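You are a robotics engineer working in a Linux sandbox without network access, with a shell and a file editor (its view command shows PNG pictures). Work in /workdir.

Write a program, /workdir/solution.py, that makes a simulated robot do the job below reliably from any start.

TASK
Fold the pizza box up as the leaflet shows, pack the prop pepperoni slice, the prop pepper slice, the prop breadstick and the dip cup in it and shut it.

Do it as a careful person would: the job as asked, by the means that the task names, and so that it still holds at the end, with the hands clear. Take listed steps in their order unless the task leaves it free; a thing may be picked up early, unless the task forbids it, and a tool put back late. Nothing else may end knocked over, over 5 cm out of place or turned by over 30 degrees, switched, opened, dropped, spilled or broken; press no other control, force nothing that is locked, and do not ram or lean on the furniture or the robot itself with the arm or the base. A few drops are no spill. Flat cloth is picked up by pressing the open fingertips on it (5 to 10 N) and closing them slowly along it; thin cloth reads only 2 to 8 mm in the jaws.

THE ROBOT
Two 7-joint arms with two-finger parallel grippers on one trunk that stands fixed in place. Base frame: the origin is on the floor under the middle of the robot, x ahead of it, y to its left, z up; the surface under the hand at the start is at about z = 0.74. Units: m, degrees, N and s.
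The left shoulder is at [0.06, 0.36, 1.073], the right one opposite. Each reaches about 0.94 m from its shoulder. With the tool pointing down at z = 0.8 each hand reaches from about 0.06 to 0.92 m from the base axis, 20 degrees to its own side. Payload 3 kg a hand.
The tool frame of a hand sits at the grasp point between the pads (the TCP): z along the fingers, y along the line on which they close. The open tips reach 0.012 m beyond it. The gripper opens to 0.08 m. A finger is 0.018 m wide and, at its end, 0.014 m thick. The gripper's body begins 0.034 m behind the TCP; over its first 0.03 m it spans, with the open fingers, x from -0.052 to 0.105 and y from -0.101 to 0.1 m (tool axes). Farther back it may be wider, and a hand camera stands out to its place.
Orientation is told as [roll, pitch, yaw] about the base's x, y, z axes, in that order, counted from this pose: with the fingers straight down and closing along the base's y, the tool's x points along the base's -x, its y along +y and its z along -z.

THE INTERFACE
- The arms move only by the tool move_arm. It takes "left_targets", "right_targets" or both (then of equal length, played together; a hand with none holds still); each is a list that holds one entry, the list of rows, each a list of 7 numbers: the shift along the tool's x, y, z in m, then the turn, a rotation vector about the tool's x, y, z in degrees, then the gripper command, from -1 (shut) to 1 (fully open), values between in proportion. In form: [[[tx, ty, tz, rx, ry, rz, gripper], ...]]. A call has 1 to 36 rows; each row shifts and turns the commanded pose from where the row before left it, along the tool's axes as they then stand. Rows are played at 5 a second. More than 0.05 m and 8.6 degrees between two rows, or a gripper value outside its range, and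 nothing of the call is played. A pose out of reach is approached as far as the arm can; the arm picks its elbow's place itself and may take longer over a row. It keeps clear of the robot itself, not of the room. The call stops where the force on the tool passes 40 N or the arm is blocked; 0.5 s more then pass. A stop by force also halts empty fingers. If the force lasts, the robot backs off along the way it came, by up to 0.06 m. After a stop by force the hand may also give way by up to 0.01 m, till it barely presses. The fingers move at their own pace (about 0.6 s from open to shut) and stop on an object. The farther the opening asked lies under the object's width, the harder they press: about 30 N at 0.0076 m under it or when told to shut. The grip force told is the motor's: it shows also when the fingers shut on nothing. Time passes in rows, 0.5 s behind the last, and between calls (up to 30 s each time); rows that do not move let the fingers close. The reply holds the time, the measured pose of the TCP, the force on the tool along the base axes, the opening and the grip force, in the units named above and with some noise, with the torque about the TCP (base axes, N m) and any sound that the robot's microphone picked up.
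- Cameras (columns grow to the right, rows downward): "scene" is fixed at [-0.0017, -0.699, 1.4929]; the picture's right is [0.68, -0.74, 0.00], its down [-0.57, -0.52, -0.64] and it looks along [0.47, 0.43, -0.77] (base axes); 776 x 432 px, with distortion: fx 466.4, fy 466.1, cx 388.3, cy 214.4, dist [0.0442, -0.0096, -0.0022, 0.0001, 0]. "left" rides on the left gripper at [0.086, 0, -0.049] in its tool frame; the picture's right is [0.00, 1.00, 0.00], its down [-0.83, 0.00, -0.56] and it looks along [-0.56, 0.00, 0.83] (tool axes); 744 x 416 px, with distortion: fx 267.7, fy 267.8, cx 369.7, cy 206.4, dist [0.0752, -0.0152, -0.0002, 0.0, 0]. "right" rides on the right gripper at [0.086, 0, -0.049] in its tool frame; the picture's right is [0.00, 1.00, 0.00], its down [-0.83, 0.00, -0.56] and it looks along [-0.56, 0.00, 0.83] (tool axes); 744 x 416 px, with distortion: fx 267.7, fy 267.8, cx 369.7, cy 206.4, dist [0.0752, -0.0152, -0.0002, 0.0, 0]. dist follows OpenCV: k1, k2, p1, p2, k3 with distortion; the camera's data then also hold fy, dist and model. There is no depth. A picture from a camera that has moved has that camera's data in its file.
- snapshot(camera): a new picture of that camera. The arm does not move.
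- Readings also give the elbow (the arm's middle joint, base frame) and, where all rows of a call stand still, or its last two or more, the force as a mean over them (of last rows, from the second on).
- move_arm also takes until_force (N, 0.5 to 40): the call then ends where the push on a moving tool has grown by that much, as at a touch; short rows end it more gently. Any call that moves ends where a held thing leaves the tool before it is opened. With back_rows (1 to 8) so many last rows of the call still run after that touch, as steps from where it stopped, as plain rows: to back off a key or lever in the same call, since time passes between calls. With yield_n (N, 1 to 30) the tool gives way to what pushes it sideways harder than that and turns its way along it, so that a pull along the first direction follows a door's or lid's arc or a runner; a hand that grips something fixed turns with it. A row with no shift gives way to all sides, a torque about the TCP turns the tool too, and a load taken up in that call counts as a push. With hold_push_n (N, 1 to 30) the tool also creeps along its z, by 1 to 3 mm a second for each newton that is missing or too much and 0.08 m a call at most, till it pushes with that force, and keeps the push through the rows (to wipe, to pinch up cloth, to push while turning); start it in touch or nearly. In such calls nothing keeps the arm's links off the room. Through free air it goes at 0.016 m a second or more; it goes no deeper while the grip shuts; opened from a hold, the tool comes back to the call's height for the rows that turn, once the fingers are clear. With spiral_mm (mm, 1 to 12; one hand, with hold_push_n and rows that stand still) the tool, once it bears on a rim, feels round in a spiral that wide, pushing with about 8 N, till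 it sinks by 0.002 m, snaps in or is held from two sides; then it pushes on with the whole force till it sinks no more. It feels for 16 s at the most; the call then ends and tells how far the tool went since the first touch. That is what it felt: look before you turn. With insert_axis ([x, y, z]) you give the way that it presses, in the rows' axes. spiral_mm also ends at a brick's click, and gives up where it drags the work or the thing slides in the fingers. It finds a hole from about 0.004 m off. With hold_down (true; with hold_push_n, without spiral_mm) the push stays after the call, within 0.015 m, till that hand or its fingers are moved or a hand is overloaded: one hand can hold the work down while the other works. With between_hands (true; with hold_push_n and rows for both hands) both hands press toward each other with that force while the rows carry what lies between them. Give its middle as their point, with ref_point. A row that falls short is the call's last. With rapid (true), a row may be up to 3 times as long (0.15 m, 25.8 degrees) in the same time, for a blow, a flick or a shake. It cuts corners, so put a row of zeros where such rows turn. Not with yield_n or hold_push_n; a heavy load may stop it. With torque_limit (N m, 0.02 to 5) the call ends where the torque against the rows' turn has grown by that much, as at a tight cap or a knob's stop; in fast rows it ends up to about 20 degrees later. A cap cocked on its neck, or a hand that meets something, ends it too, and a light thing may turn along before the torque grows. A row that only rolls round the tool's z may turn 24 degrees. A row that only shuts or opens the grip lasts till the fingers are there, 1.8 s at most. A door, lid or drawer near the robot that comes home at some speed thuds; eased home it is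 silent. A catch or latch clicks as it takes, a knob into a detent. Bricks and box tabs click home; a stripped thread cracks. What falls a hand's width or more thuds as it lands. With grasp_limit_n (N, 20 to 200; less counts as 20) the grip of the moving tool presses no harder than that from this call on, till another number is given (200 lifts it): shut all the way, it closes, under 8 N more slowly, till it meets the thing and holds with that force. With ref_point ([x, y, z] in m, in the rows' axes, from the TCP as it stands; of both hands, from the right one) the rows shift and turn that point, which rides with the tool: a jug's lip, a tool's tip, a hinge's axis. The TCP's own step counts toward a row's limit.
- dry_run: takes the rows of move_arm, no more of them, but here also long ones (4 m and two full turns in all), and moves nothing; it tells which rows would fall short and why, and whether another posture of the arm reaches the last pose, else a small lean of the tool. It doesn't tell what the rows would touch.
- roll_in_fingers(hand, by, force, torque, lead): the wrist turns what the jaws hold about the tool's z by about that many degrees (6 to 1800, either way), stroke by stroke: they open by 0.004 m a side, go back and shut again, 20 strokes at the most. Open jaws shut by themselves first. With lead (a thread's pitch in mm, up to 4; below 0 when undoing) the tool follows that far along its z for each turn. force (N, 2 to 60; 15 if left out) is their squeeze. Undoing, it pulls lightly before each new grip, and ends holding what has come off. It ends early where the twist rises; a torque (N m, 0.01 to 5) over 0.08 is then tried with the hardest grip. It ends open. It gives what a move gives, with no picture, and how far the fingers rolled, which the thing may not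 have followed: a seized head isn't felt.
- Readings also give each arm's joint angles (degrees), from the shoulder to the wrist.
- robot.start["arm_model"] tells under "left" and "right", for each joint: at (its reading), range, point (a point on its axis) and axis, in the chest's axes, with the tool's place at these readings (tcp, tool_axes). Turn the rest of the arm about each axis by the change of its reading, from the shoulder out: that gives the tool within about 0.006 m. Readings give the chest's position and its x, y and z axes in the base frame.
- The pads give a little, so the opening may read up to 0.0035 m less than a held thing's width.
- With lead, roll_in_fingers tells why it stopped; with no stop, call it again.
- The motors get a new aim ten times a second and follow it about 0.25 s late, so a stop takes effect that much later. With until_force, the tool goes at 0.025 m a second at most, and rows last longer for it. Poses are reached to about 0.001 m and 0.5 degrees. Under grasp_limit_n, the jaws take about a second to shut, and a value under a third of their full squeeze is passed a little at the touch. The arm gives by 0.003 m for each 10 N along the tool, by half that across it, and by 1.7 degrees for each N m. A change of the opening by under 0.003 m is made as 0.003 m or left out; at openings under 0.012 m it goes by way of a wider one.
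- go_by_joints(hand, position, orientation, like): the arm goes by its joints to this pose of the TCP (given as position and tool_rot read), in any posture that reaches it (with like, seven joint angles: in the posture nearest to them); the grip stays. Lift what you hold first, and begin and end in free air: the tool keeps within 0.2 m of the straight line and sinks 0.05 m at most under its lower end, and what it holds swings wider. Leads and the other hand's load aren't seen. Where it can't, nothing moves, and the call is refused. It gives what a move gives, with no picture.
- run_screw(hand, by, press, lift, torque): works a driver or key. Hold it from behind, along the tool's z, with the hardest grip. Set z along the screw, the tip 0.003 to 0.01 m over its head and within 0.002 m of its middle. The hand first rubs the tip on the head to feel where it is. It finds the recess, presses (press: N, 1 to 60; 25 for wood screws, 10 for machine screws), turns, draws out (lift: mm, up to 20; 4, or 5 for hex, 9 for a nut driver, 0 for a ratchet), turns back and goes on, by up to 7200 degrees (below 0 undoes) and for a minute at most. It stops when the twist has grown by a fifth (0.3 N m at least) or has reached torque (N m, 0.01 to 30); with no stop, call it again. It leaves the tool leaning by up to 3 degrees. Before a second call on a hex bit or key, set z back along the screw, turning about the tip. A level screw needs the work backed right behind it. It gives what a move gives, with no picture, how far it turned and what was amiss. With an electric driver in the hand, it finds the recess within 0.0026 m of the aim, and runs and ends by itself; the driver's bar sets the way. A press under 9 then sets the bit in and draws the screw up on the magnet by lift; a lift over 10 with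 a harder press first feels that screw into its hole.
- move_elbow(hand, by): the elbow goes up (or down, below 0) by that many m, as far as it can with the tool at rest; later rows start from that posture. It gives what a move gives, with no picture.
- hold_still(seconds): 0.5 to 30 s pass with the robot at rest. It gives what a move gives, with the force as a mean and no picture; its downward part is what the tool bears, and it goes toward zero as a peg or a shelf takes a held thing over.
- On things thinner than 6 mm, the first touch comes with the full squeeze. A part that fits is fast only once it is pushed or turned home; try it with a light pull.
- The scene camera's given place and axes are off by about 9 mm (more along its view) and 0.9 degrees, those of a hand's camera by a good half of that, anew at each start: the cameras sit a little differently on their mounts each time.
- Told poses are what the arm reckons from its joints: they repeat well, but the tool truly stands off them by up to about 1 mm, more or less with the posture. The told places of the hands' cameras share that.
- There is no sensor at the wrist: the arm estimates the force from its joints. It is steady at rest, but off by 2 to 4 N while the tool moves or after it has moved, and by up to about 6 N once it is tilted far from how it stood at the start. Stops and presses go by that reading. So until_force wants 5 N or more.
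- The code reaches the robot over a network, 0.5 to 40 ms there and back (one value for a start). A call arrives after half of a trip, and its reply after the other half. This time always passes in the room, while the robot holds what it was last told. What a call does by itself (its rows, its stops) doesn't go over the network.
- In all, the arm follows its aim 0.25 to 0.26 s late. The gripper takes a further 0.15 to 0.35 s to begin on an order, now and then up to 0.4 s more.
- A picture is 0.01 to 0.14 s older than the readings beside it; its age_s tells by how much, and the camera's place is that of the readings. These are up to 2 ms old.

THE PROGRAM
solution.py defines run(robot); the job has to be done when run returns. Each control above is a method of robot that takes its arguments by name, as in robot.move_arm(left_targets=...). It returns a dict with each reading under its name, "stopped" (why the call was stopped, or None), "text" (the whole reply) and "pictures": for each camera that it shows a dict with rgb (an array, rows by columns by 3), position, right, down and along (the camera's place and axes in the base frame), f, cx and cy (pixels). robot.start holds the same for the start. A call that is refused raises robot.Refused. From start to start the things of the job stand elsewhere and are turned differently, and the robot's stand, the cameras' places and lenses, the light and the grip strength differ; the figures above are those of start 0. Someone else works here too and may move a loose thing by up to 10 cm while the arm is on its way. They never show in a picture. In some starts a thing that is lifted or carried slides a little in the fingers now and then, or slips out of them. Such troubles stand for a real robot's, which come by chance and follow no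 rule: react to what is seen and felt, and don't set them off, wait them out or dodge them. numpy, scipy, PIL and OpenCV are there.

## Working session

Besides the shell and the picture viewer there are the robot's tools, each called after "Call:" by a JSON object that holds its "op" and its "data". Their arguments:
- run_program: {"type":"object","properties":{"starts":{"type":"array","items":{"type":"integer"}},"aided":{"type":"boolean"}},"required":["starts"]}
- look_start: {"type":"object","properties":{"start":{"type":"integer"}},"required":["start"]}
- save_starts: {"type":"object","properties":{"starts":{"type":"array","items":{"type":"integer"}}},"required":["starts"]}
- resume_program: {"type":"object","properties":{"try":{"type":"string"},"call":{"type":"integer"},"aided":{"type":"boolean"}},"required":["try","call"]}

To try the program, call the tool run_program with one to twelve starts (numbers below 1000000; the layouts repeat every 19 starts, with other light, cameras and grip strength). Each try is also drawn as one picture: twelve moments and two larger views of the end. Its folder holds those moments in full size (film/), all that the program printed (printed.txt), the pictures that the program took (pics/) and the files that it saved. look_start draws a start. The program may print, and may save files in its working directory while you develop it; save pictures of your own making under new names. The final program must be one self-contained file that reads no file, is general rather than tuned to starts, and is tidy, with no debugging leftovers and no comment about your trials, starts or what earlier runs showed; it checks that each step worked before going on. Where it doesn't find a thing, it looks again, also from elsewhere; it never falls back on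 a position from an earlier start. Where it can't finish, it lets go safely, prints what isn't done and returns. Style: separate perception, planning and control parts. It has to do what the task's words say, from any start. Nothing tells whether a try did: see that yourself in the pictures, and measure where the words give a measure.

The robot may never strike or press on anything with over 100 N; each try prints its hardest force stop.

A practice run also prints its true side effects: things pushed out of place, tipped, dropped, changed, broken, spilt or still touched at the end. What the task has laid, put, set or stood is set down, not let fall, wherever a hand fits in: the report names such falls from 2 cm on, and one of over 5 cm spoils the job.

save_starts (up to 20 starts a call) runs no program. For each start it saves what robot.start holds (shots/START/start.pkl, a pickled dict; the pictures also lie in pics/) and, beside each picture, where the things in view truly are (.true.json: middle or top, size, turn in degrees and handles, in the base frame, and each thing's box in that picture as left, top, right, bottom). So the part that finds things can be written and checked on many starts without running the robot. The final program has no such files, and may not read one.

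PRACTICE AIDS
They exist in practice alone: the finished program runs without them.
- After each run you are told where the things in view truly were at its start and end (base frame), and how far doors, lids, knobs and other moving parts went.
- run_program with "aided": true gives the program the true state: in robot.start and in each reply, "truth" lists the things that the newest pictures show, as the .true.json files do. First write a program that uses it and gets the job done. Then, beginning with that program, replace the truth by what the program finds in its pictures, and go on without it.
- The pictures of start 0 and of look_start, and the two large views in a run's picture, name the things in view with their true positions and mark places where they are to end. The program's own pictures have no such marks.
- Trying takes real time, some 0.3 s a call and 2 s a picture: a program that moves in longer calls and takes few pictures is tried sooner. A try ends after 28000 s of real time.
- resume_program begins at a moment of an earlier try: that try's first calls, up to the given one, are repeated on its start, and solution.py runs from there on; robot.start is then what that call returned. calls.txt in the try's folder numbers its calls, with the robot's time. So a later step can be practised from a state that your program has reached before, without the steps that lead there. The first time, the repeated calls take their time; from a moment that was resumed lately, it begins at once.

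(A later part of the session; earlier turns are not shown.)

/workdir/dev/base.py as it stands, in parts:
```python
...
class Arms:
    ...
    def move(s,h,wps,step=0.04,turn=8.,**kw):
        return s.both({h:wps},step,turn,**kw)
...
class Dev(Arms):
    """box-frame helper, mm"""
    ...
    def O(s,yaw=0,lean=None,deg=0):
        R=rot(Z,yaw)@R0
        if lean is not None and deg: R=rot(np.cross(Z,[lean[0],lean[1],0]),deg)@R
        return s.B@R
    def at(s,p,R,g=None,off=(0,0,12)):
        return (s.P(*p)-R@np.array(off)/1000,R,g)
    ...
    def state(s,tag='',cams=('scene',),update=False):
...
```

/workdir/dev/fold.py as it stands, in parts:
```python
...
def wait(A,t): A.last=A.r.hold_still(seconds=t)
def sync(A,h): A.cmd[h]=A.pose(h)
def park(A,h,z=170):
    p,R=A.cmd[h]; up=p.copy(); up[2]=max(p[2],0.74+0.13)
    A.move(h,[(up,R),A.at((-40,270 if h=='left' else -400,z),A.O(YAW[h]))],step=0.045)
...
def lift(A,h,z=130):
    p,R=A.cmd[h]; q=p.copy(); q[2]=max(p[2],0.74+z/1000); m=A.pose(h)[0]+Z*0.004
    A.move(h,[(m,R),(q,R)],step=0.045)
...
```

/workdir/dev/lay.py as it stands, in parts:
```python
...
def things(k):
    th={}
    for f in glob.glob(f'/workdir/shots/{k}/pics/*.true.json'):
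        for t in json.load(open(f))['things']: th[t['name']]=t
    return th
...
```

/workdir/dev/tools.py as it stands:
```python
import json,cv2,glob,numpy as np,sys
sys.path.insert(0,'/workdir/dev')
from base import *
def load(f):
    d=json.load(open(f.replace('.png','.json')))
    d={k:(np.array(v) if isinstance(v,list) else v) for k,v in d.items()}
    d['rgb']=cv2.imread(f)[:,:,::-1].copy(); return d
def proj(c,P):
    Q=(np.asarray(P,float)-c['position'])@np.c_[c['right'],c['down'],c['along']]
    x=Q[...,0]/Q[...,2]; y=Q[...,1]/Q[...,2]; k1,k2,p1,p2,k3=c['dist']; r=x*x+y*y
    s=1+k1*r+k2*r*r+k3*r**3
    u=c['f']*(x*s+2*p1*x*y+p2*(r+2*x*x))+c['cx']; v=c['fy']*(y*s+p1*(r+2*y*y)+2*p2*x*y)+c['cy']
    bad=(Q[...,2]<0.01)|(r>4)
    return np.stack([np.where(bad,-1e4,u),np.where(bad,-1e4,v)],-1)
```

View /workdir/v/a.png

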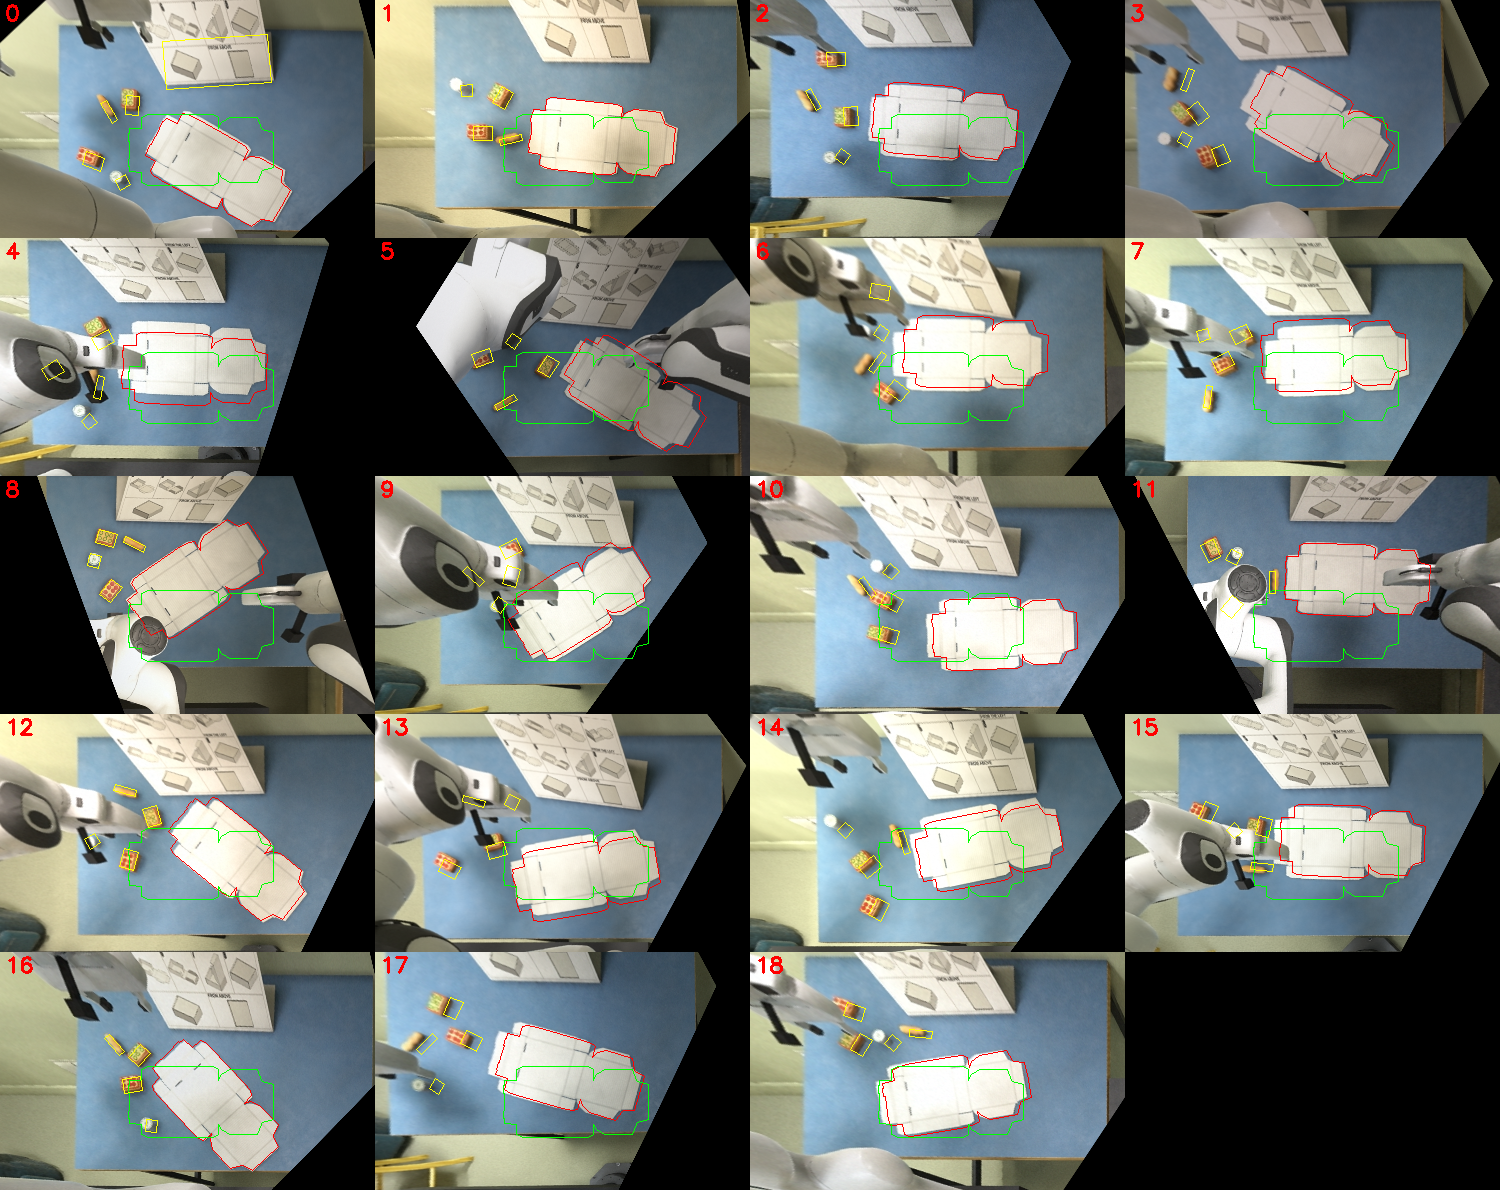

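```bash
cd /workdir; cat > dev/e12.py <<'E'
def run(robot):
    A=Dev(robot); A.state(cams=('scene','left','right')); h='right'
    park(A,'left')
    def stroke(u,v,yaw,du,dv,dy,z,step,turn,w=1):
        R=A.O(yaw)
        A.move(h,[A.at((u,v,60),R,w),A.at((u,v,12),R)],step=0.045); sync(A,h)
        A.move(h,[A.at((u,v,5),R),A.at((u,v,2.5),R),A.at((u,v,z),R),(None,None)],step=0.003); f0=A.last[h+'_force'][2]
        A.move(h,[A.at((u+du,v+dv,z),A.O(yaw+dy))],step=step,turn=turn); f1=A.last[h+'_force']
        lift(A,h,60); A.state(f'at {u},{v} cmd {du},{dv},{dy} z{z} st {step},{turn} F {f0} {f1}',cams=('scene','right'))
    stroke(50,-30,90,-100,0,0,0,0.02,8)
    stroke(50,-30,90,-100,0,0,2,0.02,8)
    stroke(0,0,40,0,0,60,0,0.02,8)
    stroke(0,0,40,0,0,60,0,0.02,2)
    stroke(0,0,40,0,0,60,2,0.02,8)
    stroke(0,0,40,0,0,60,-4,0.02,4)
    stroke(0,-122,120,0,0,-60,0,0.02,4)
    stroke(0,-40,90,0,-60,0,-4,0.01,8)
    stroke(0,-40,90,0,60,0,0,0.01,8,-1)
    stroke(-40,120,90,80,0,0,1.5,0.01,8,-1)
    wait(A,0.5)
E
cat dev/base.py dev/fold.py dev/e12.py > solution.py
```

```text
(no output)
```

Call:
{"op": "run_program", "data": {"starts": [3], "aided": true}}

```text
start 3: the program ran to its end; ended at 75 s after 65 calls; force stops 3, the hardest at 40 N; side effects: none; picture: runs/061_start3/film.png
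truly, at the start (base frame, m): pizza box middle [0.643, -0.117, 0.741], turned 150.0 degrees; prop pepperoni slice middle [0.478, 0.217, 0.751], turned 111.0 degrees; pizza box inside top [0.643, -0.119, 0.743], turned 150.0 degrees; prop pepper slice middle [0.646, 0.308, 0.751], turned 128.0 degrees; prop breadstick middle [0.779, 0.35, 0.751], turned -109.0 degrees; dip cup middle [0.541, 0.36, 0.753], turned -30.0 degrees; pizza box right back ear middle [0.481, -0.164, 0.741], turned to 0.0 degrees (shut 90.0, open 0.0); pizza box right side middle [0.542, -0.058, 0.741], turned to 0.0 degrees (shut 90.0, open 0.0); pizza box back wall middle [0.582, -0.223, 0.741], turned to -0.0 degrees (shut 90.0, open 0.0); pizza box right lid wing middle [0.429, -0.273, 0.741], turned to 0.0 degrees (shut 90.0, open 0.0); pizza box lid middle [0.523, -0.324, 0.741], turned to 0.0 degrees (shut 90.0, open 0.0); pizza box right front ear middle [0.604, 0.048, 0.741], turned to -0.0 degrees (shut 90.0, open 0.0); pizza box left back ear middle [0.683, -0.281, 0.741], turned to 0.0 degrees (shut 90.0, open 0.0); pizza box left side middle [0.745, -0.176, 0.741], turned to 0.0 degrees (shut 90.0, open 0.0); pizza box front wall middle [0.705, -0.011, 0.741], turned to -0.0 degrees (shut 90.0, open 0.0); pizza box left lid wing middle [0.614, -0.381, 0.741], turned to 0.0 degrees (shut 90.0, open 0.0)
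truly, at the end (base frame, m): pizza box middle [0.635, -0.172, 0.742], turned 147.0 degrees; prop pepperoni slice middle [0.478, 0.217, 0.751], turned 111.0 degrees; pizza box inside top [0.635, -0.174, 0.743], turned 147.0 degrees; prop pepper slice middle [0.646, 0.308, 0.751], turned 128.0 degrees; prop breadstick middle [0.779, 0.35, 0.751], turned -109.0 degrees; dip cup middle [0.541, 0.36, 0.753], turned -30.0 degrees; pizza box front wall middle [0.702, -0.07, 0.742], turned to -0.0 degrees (shut 90.0, open 0.0); pizza box wall top middle [0.718, -0.046, 0.742], turned to 0.5 degrees (shut 90.0, open 0.0); pizza box inner wall middle [0.733, -0.022, 0.742], turned to 0.1 degrees (shut 90.0, open 0.0); pizza box right front ear middle [0.604, -0.006, 0.742], turned to 0.2 degrees (shut 90.0, open 0.0); pizza box left front ear middle [0.8, -0.134, 0.742], turned to 0.2 degrees (shut 90.0, open 0.0); pizza box right side middle [0.537, -0.109, 0.742], turned to 0.2 degrees (shut 90.0, open 0.0); pizza box left side middle [0.734, -0.236, 0.742], turned to 0.3 degrees (shut 90.0, open 0.0); pizza box back wall middle [0.569, -0.275, 0.742], turned to -0.0 degrees (shut 90.0, open 0.0); leaflet middle [0.958, -0.113, 0.873], turned -89.0 degrees; pizza box right back ear middle [0.471, -0.211, 0.742], turned to 0.2 degrees (shut 90.0, open 0.0)
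truly, parts that move: pizza box right back ear turns from 90 (shut) to 0 (open) degrees: 0 at the start, 0 to 0.2 on the way, 0.2 at the end; pizza box right side turns from 90 (shut) to 0 (open) degrees: 0 at the start, 0 to 0.2 on the way, 0.2 at the end; pizza box back wall turns from 90 (shut) to 0 (open) degrees: -0 at the start, -0 to -0 on the way, -0 at the end; pizza box right lid wing turns from 90 (shut) to 0 (open) degrees: 0 at the start, 0 to 0.1 on the way, 0.1 at the end; pizza box lid turns from 90 (shut) to 0 (open) degrees: 0 at the start, 0 to 0 on the way, -0 at the end; pizza box right front ear turns from 90 (shut) to 0 (open) degrees: -0 at the start, -0 to 0.2 on the way, 0.2 at the end; pizza box left back ear turns from 90 (shut) to 0 (open) degrees: 0 at the start, 0 to 0.2 on the way, 0.2 at the end; pizza box left side turns from 90 (shut) to 0 (open) degrees: 0 at the start, 0 to 0.3 on the way, 0.3 at the end
   [] 
   !! ['right'] stopped in row 2 (right hand): the force on the tool passed its limit at 40 N (the readings are from after the stop); the commanded pose is now the measured one
   [at 50,-30 cmd -100,0,0 z0 st 0.02,8 F 4.7 [-0.2, 0.2, -0.6]]  | moved -4.8 0.3 0.2
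   [at 50,-30 cmd -100,0,0 z2 st 0.02,8 F 2.6 [2.7, 1.6, 1.8]]  | moved -23.4 2.2 0.5
   !! ['right'] stopped in row 4 (right hand): the force on the tool passed its limit at 40 N (the readings are from after the stop); the commanded pose is now the measured one
   [at 0,0 cmd 0,0,60 z0 st 0.02,8 F 5.1 [1.6, 0.9, -0.9]]  | moved -1.4 -2.3 0.9
   [at 0,0 cmd 0,0,60 z0 st 0.02,2 F 5.2 [2.8, 3.5, 6.0]]  | moved -0.1 -2.6 2.4
   [at 0,0 cmd 0,0,60 z2 st 0.02,8 F 1.9 [2.7, 2.8, 1.4]]  | moved -2.8 -4.9 1.7
   [at 0,0 cmd 0,0,60 z-4 st 0.02,4 F 12.8 [5.0, 5.0, 12.2]]  | moved 2.7 -3.9 2.5
   [at 0,-122 cmd 0,0,-60 z0 st 0.02,4 F 5.2 [1.4, 2.4, 6.8]]  | moved 15.1 0.4 -6.9
   [at 0,-40 cmd 0,-60,0 z-4 st 0.01,8 F 15.1 [1.8, 4.7, 13.1]]  | moved 1.1 -47.8 0.5
   !! ['right'] stopped in row 2 (right hand): the force on the tool passed its limit at 40 N (the readings are from after the stop); the commanded pose is now the measured one
   [at 0,-40 cmd 0,60,0 z0 st 0.01,8 F 6.6 [2.6, 1.5, -1.3]]  | moved 0.3 2.7 -0.1
   [at -40,120 cmd 80,0,0 z1.5 st 0.01,8 F 3.7 [-0.3, 0.5, 4.7]]  | moved 32.6 1.1 -4.5
```

```bash
cd /workdir
ls runs/003_start4/pics | head -30; ls runs/044_start4/pics | tail -8; ls runs/059_start4/pics | tail -8;  python - <<'E'
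import cv2,numpy as np,glob
fs=[f'shots/{k}/pics/'+[f.split('/')[-1] for f in sorted(glob.glob(f'shots/{k}/pics/*{c}.png'))][0] for k,c in ((0,'left'),(5,'right'),(8,'left'),(11,'right'))]
fs+=[sorted(glob.glob('runs/044_start4/pics/*left.png'))[-1],sorted(glob.glob('runs/003_start4/pics/*right.png'))[3]]
ims=[cv2.imread(f) for f in fs]
cv2.imwrite('v/a.png',np.vstack([np.hstack(ims[i:i+2]) for i in (0,2,4)]))
E
```

```text
000_left.json
000_left.png
000_right.json
000_right.png
000_scene.json
000_scene.png
003_right.json
003_right.png
006_right.json
006_right.png
008_right.json
008_right.png
010_right.json
010_right.png
013_right.json
013_right.png
015_right.json
015_right.png
017_right.json
017_right.png
019_right.json
019_right.png
022_right.json
022_right.png
024_right.json
024_right.png
000_right.json
000_right.png
000_scene.json
000_scene.png
116_left.json
116_left.png
117_scene.json
117_scene.png
421_scene.json
421_scene.png
422_left.json
422_left.png
424_scene.json
424_scene.png
425_left.json
425_left.png
```

View /workdir/v/a.png

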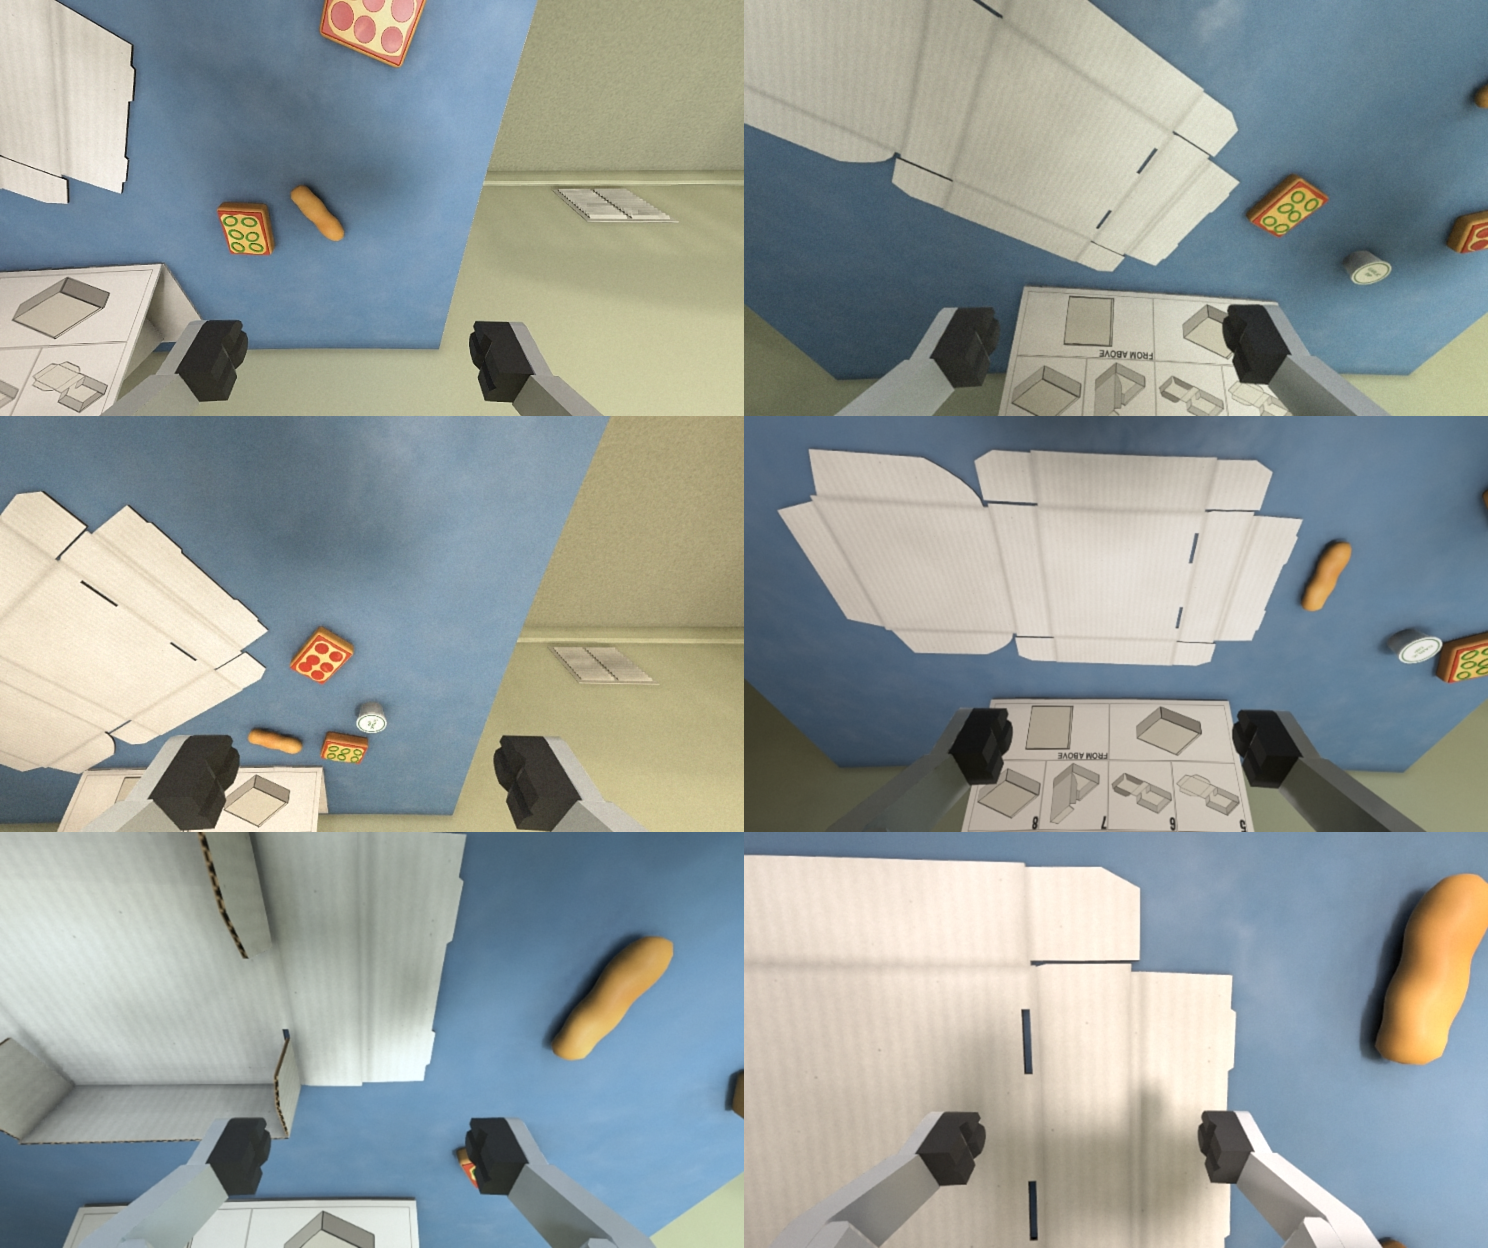

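```bash
cd /workdir; python - <<'E'
import sys; sys.path.insert(0,'dev')
from tools import *; from lay import things
import pickle
for k in range(19):
    th=things(k); s=pickle.load(open(f'shots/{k}/start.pkl','rb')); b=th['pizza box']; o=f"{k:2d} z {b['foot_top_z']} {np.round(s['left_position'],2)} {np.round(s['right_position'],2)}"
    for h in ('left','right'):
        c=s['pictures'][h]; im=cv2.blur(c['rgb'].astype(np.float32),(5,5))+4
        br=np.log(im[...,2]/im[...,0]); bg=np.log(im[...,2]/im[...,1])
        t=br[br>0.3]; w=br[(br<0.3)&(im.min(2)>170)]
        o+=f" | t {np.percentile(t,[5,50,95]).round(2)} bg {np.median(bg[br>0.3]):.2f} w {np.percentile(w,[5,95]).round(2) if len(w)>50 else ''}"
    print(o)
print({k:v for k,v in s['pictures']['left'].items() if k!='rgb'})
print([ (t['name'],t['size']) for t in th.values() if 'size' in t])
E
```

```text
 0 z [0.74, 0.743] [0.55 0.22 0.98] [ 0.58 -0.2   1.03] | t [0.31 0.35 0.4 ] bg 0.15 w [-0.21 -0.07] | t [0.38 0.42 0.45] bg 0.18 w [-0.14 -0.01]
 1 z [0.74, 0.743] [0.53 0.16 1.  ] [ 0.6  -0.31  1.07] | t [0.3  0.3  0.31] bg 0.11 w [-0.33  0.2 ] | t [0.3  0.31 0.33] bg 0.09 w [-0.16 -0.1 ]
 2 z [0.74, 0.743] [0.48 0.25 0.99] [ 0.62 -0.13  1.02] | t [0.34 0.41 0.46] bg 0.17 w [-0.17 -0.03] | t [0.4  0.43 0.47] bg 0.18 w [-0.06 -0.03]
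 3 z [0.74, 0.743] [0.43 0.31 1.  ] [ 0.52 -0.14  1.04] | t [0.37 0.43 0.47] bg 0.19 w [-0.14  0.06] | t [0.41 0.47 0.51] bg 0.20 w [-0.09  0.04]
 4 z [0.74, 0.743] [0.52 0.35 0.97] [ 0.49 -0.14  0.99] | t [0.37 0.45 0.5 ] bg 0.17 w [-0.03  0.05] | t [0.3  0.32 0.36] bg 0.14 w [-0.27 -0.06]
 5 z [0.74, 0.743] [0.6  0.15 1.02] [ 0.47 -0.31  0.99] | t [0.31 0.35 0.4 ] bg 0.12 w [-0.22 -0.  ] | t [0.32 0.37 0.41] bg 0.12 w [-0.12 -0.07]
 6 z [0.74, 0.743] [0.59 0.29 1.04] [ 0.52 -0.31  1.02] | t [0.3  0.31 0.33] bg 0.09 w [-0.3  -0.05] | t [0.3  0.31 0.34] bg 0.09 w [-0.21 -0.09]
 7 z [0.74, 0.743] [0.56 0.24 1.  ] [ 0.5  -0.15  0.98] | t [0.3  0.33 0.37] bg 0.10 w [-0.25 -0.03] | t [0.31 0.34 0.37] bg 0.12 w [-0.15 -0.08]
 8 z [0.74, 0.743] [0.48 0.22 0.98] [ 0.57 -0.18  1.07] | t [0.3  0.31 0.32] bg 0.11 w [-0.2 -0.1] | t [0.3  0.31 0.33] bg 0.10 w [-0.19 -0.11]
 9 z [0.74, 0.743] [0.52 0.21 1.07] [ 0.48 -0.26  0.99] | t [0.31 0.35 0.39] bg 0.11 w [-0.23 -0.07] | t [0.31 0.37 0.41] bg 0.13 w [-0.09 -0.08]
10 z [0.74, 0.743] [0.48 0.07 1.03] [ 0.48 -0.27  1.06] | t [0.3  0.31 0.33] bg 0.12 w [-0.31  0.24] | t [0.36 0.39 0.43] bg 0.15 w [-0.1  -0.05]
11 z [0.74, 0.743] [0.55 0.27 0.97] [ 0.61 -0.24  1.02] | t [0.3  0.33 0.37] bg 0.13 w [-0.16  0.03] | t [0.33 0.37 0.41] bg 0.16 w [-0.12 -0.06]
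12 z [0.74, 0.743] [0.62 0.19 1.02] [ 0.47 -0.26  1.07] | t [0.31 0.35 0.39] bg 0.12 w [-0.23  0.  ] | t [0.31 0.35 0.38] bg 0.11 w [-0.15 -0.06]
13 z [0.74, 0.743] [0.46 0.23 1.  ] [ 0.49 -0.23  1.05] | t [0.3  0.32 0.35] bg 0.13 w [-0.17 -0.13] | t [0.3  0.32 0.36] bg 0.13 w [-0.15 -0.12]
14 z [0.74, 0.743] [0.58 0.2  1.  ] [ 0.54 -0.26  1.06] | t [0.32 0.37 0.41] bg 0.11 w [-0.12 -0.01] | t [0.3  0.33 0.37] bg 0.09 w [-0.14 -0.09]
15 z [0.74, 0.743] [0.59 0.22 0.98] [ 0.46 -0.23  0.99] | t [0.31 0.33 0.37] bg 0.13 w [-0.17 -0.08] | t [0.35 0.42 0.46] bg 0.15 w [-0.09 -0.03]
16 z [0.74, 0.743] [0.49 0.17 1.03] [ 0.55 -0.24  1.04] | t [0.3  0.32 0.34] bg 0.11 w [-0.27 -0.  ] | t [0.3  0.3  0.31] bg 0.14 w [-0.25 -0.09]Traceback (most recent call last):
  File "<stdin>", line 10, in <module>
    return _quantile_unchecked(
        a, q, axis, out, overwrite_input, method, keepdims, weights)
    return _ureduce(a,
                    func=_quantile_ureduce_func,
    ...<5 lines>...
                    overwrite_input=overwrite_input,
                    method=method)
    r = func(a, **kwargs)
    result = _quantile(arr,
                       quantiles=q,
    ...<2 lines>...
                       out=out,
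                       weights=wgt)
    slices_having_nans = np.isnan(arr[-1, ...])
                                  ~~~^^^^^^^^^
IndexError: index -1 is out of bounds for axis 0 with size 0
```

```bash
cd /workdir; python - <<'E'
import sys; sys.path.insert(0,'dev')
from tools import *
import pickle
rows=[]
for k,h in ((1,'left'),(10,'left'),(17,'left'),(16,'right')):
    c=pickle.load(open(f'shots/{k}/start.pkl','rb'))['pictures'][h]; im=cv2.blur(c['rgb'].astype(np.float32),(3,3))+4
    br=np.log(im[...,2]/im[...,0])
    v=cv2.applyColorMap(np.uint8(np.clip((br+0.4)*255,0,255)),cv2.COLORMAP_JET)
    rows.append(cv2.resize(np.hstack([c['rgb'][:,:,::-1],v]),None,fx=.7,fy=.7,interpolation=cv2.INTER_AREA))
    print(k,np.histogram(br,np.arange(-.4,.55,.05))[0]//1000, c['rgb'][100,372],c['rgb'].dtype)
cv2.imwrite('v/a.png',np.vstack(rows))
print({k:v for k,v in c.items() if k!='rgb'})
E
```

```text
1 [ 9 72 18 15 38 18  4  1  0  0  1 14 68 38  0  0  0  0] [120 143 155] uint8
10 [ 2 43 46 25 62  7  1  0  0  0  0  3 30 62 13  0  0  0] [243 223 140] uint8
17 [  0   0   2 108  10  11  27   6   1   1   0   0   1   5  27  68  30   0] [125 150 169] uint8
16 [ 5 21 20 52 20 24  9  1  0  0  1  2 75 65  0  0  0  0] [253 230 204] uint8
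{'position': array([ 0.465 , -0.244 ,  1.0852]), 'right': array([0.0012, 1.    , 0.0006]), 'down': array([ 0.8274, -0.0014,  0.5618]), 'along': array([ 0.5618, -0.0002, -0.8274]), 'f': 267.7, 'cx': 369.7, 'cy': 206.4, 'fy': 267.8, 'dist': array([ 0.0752, -0.0152, -0.0002,  0.    ,  0.    ]), 'model': 'radial', 'age_s': 0.017}
```

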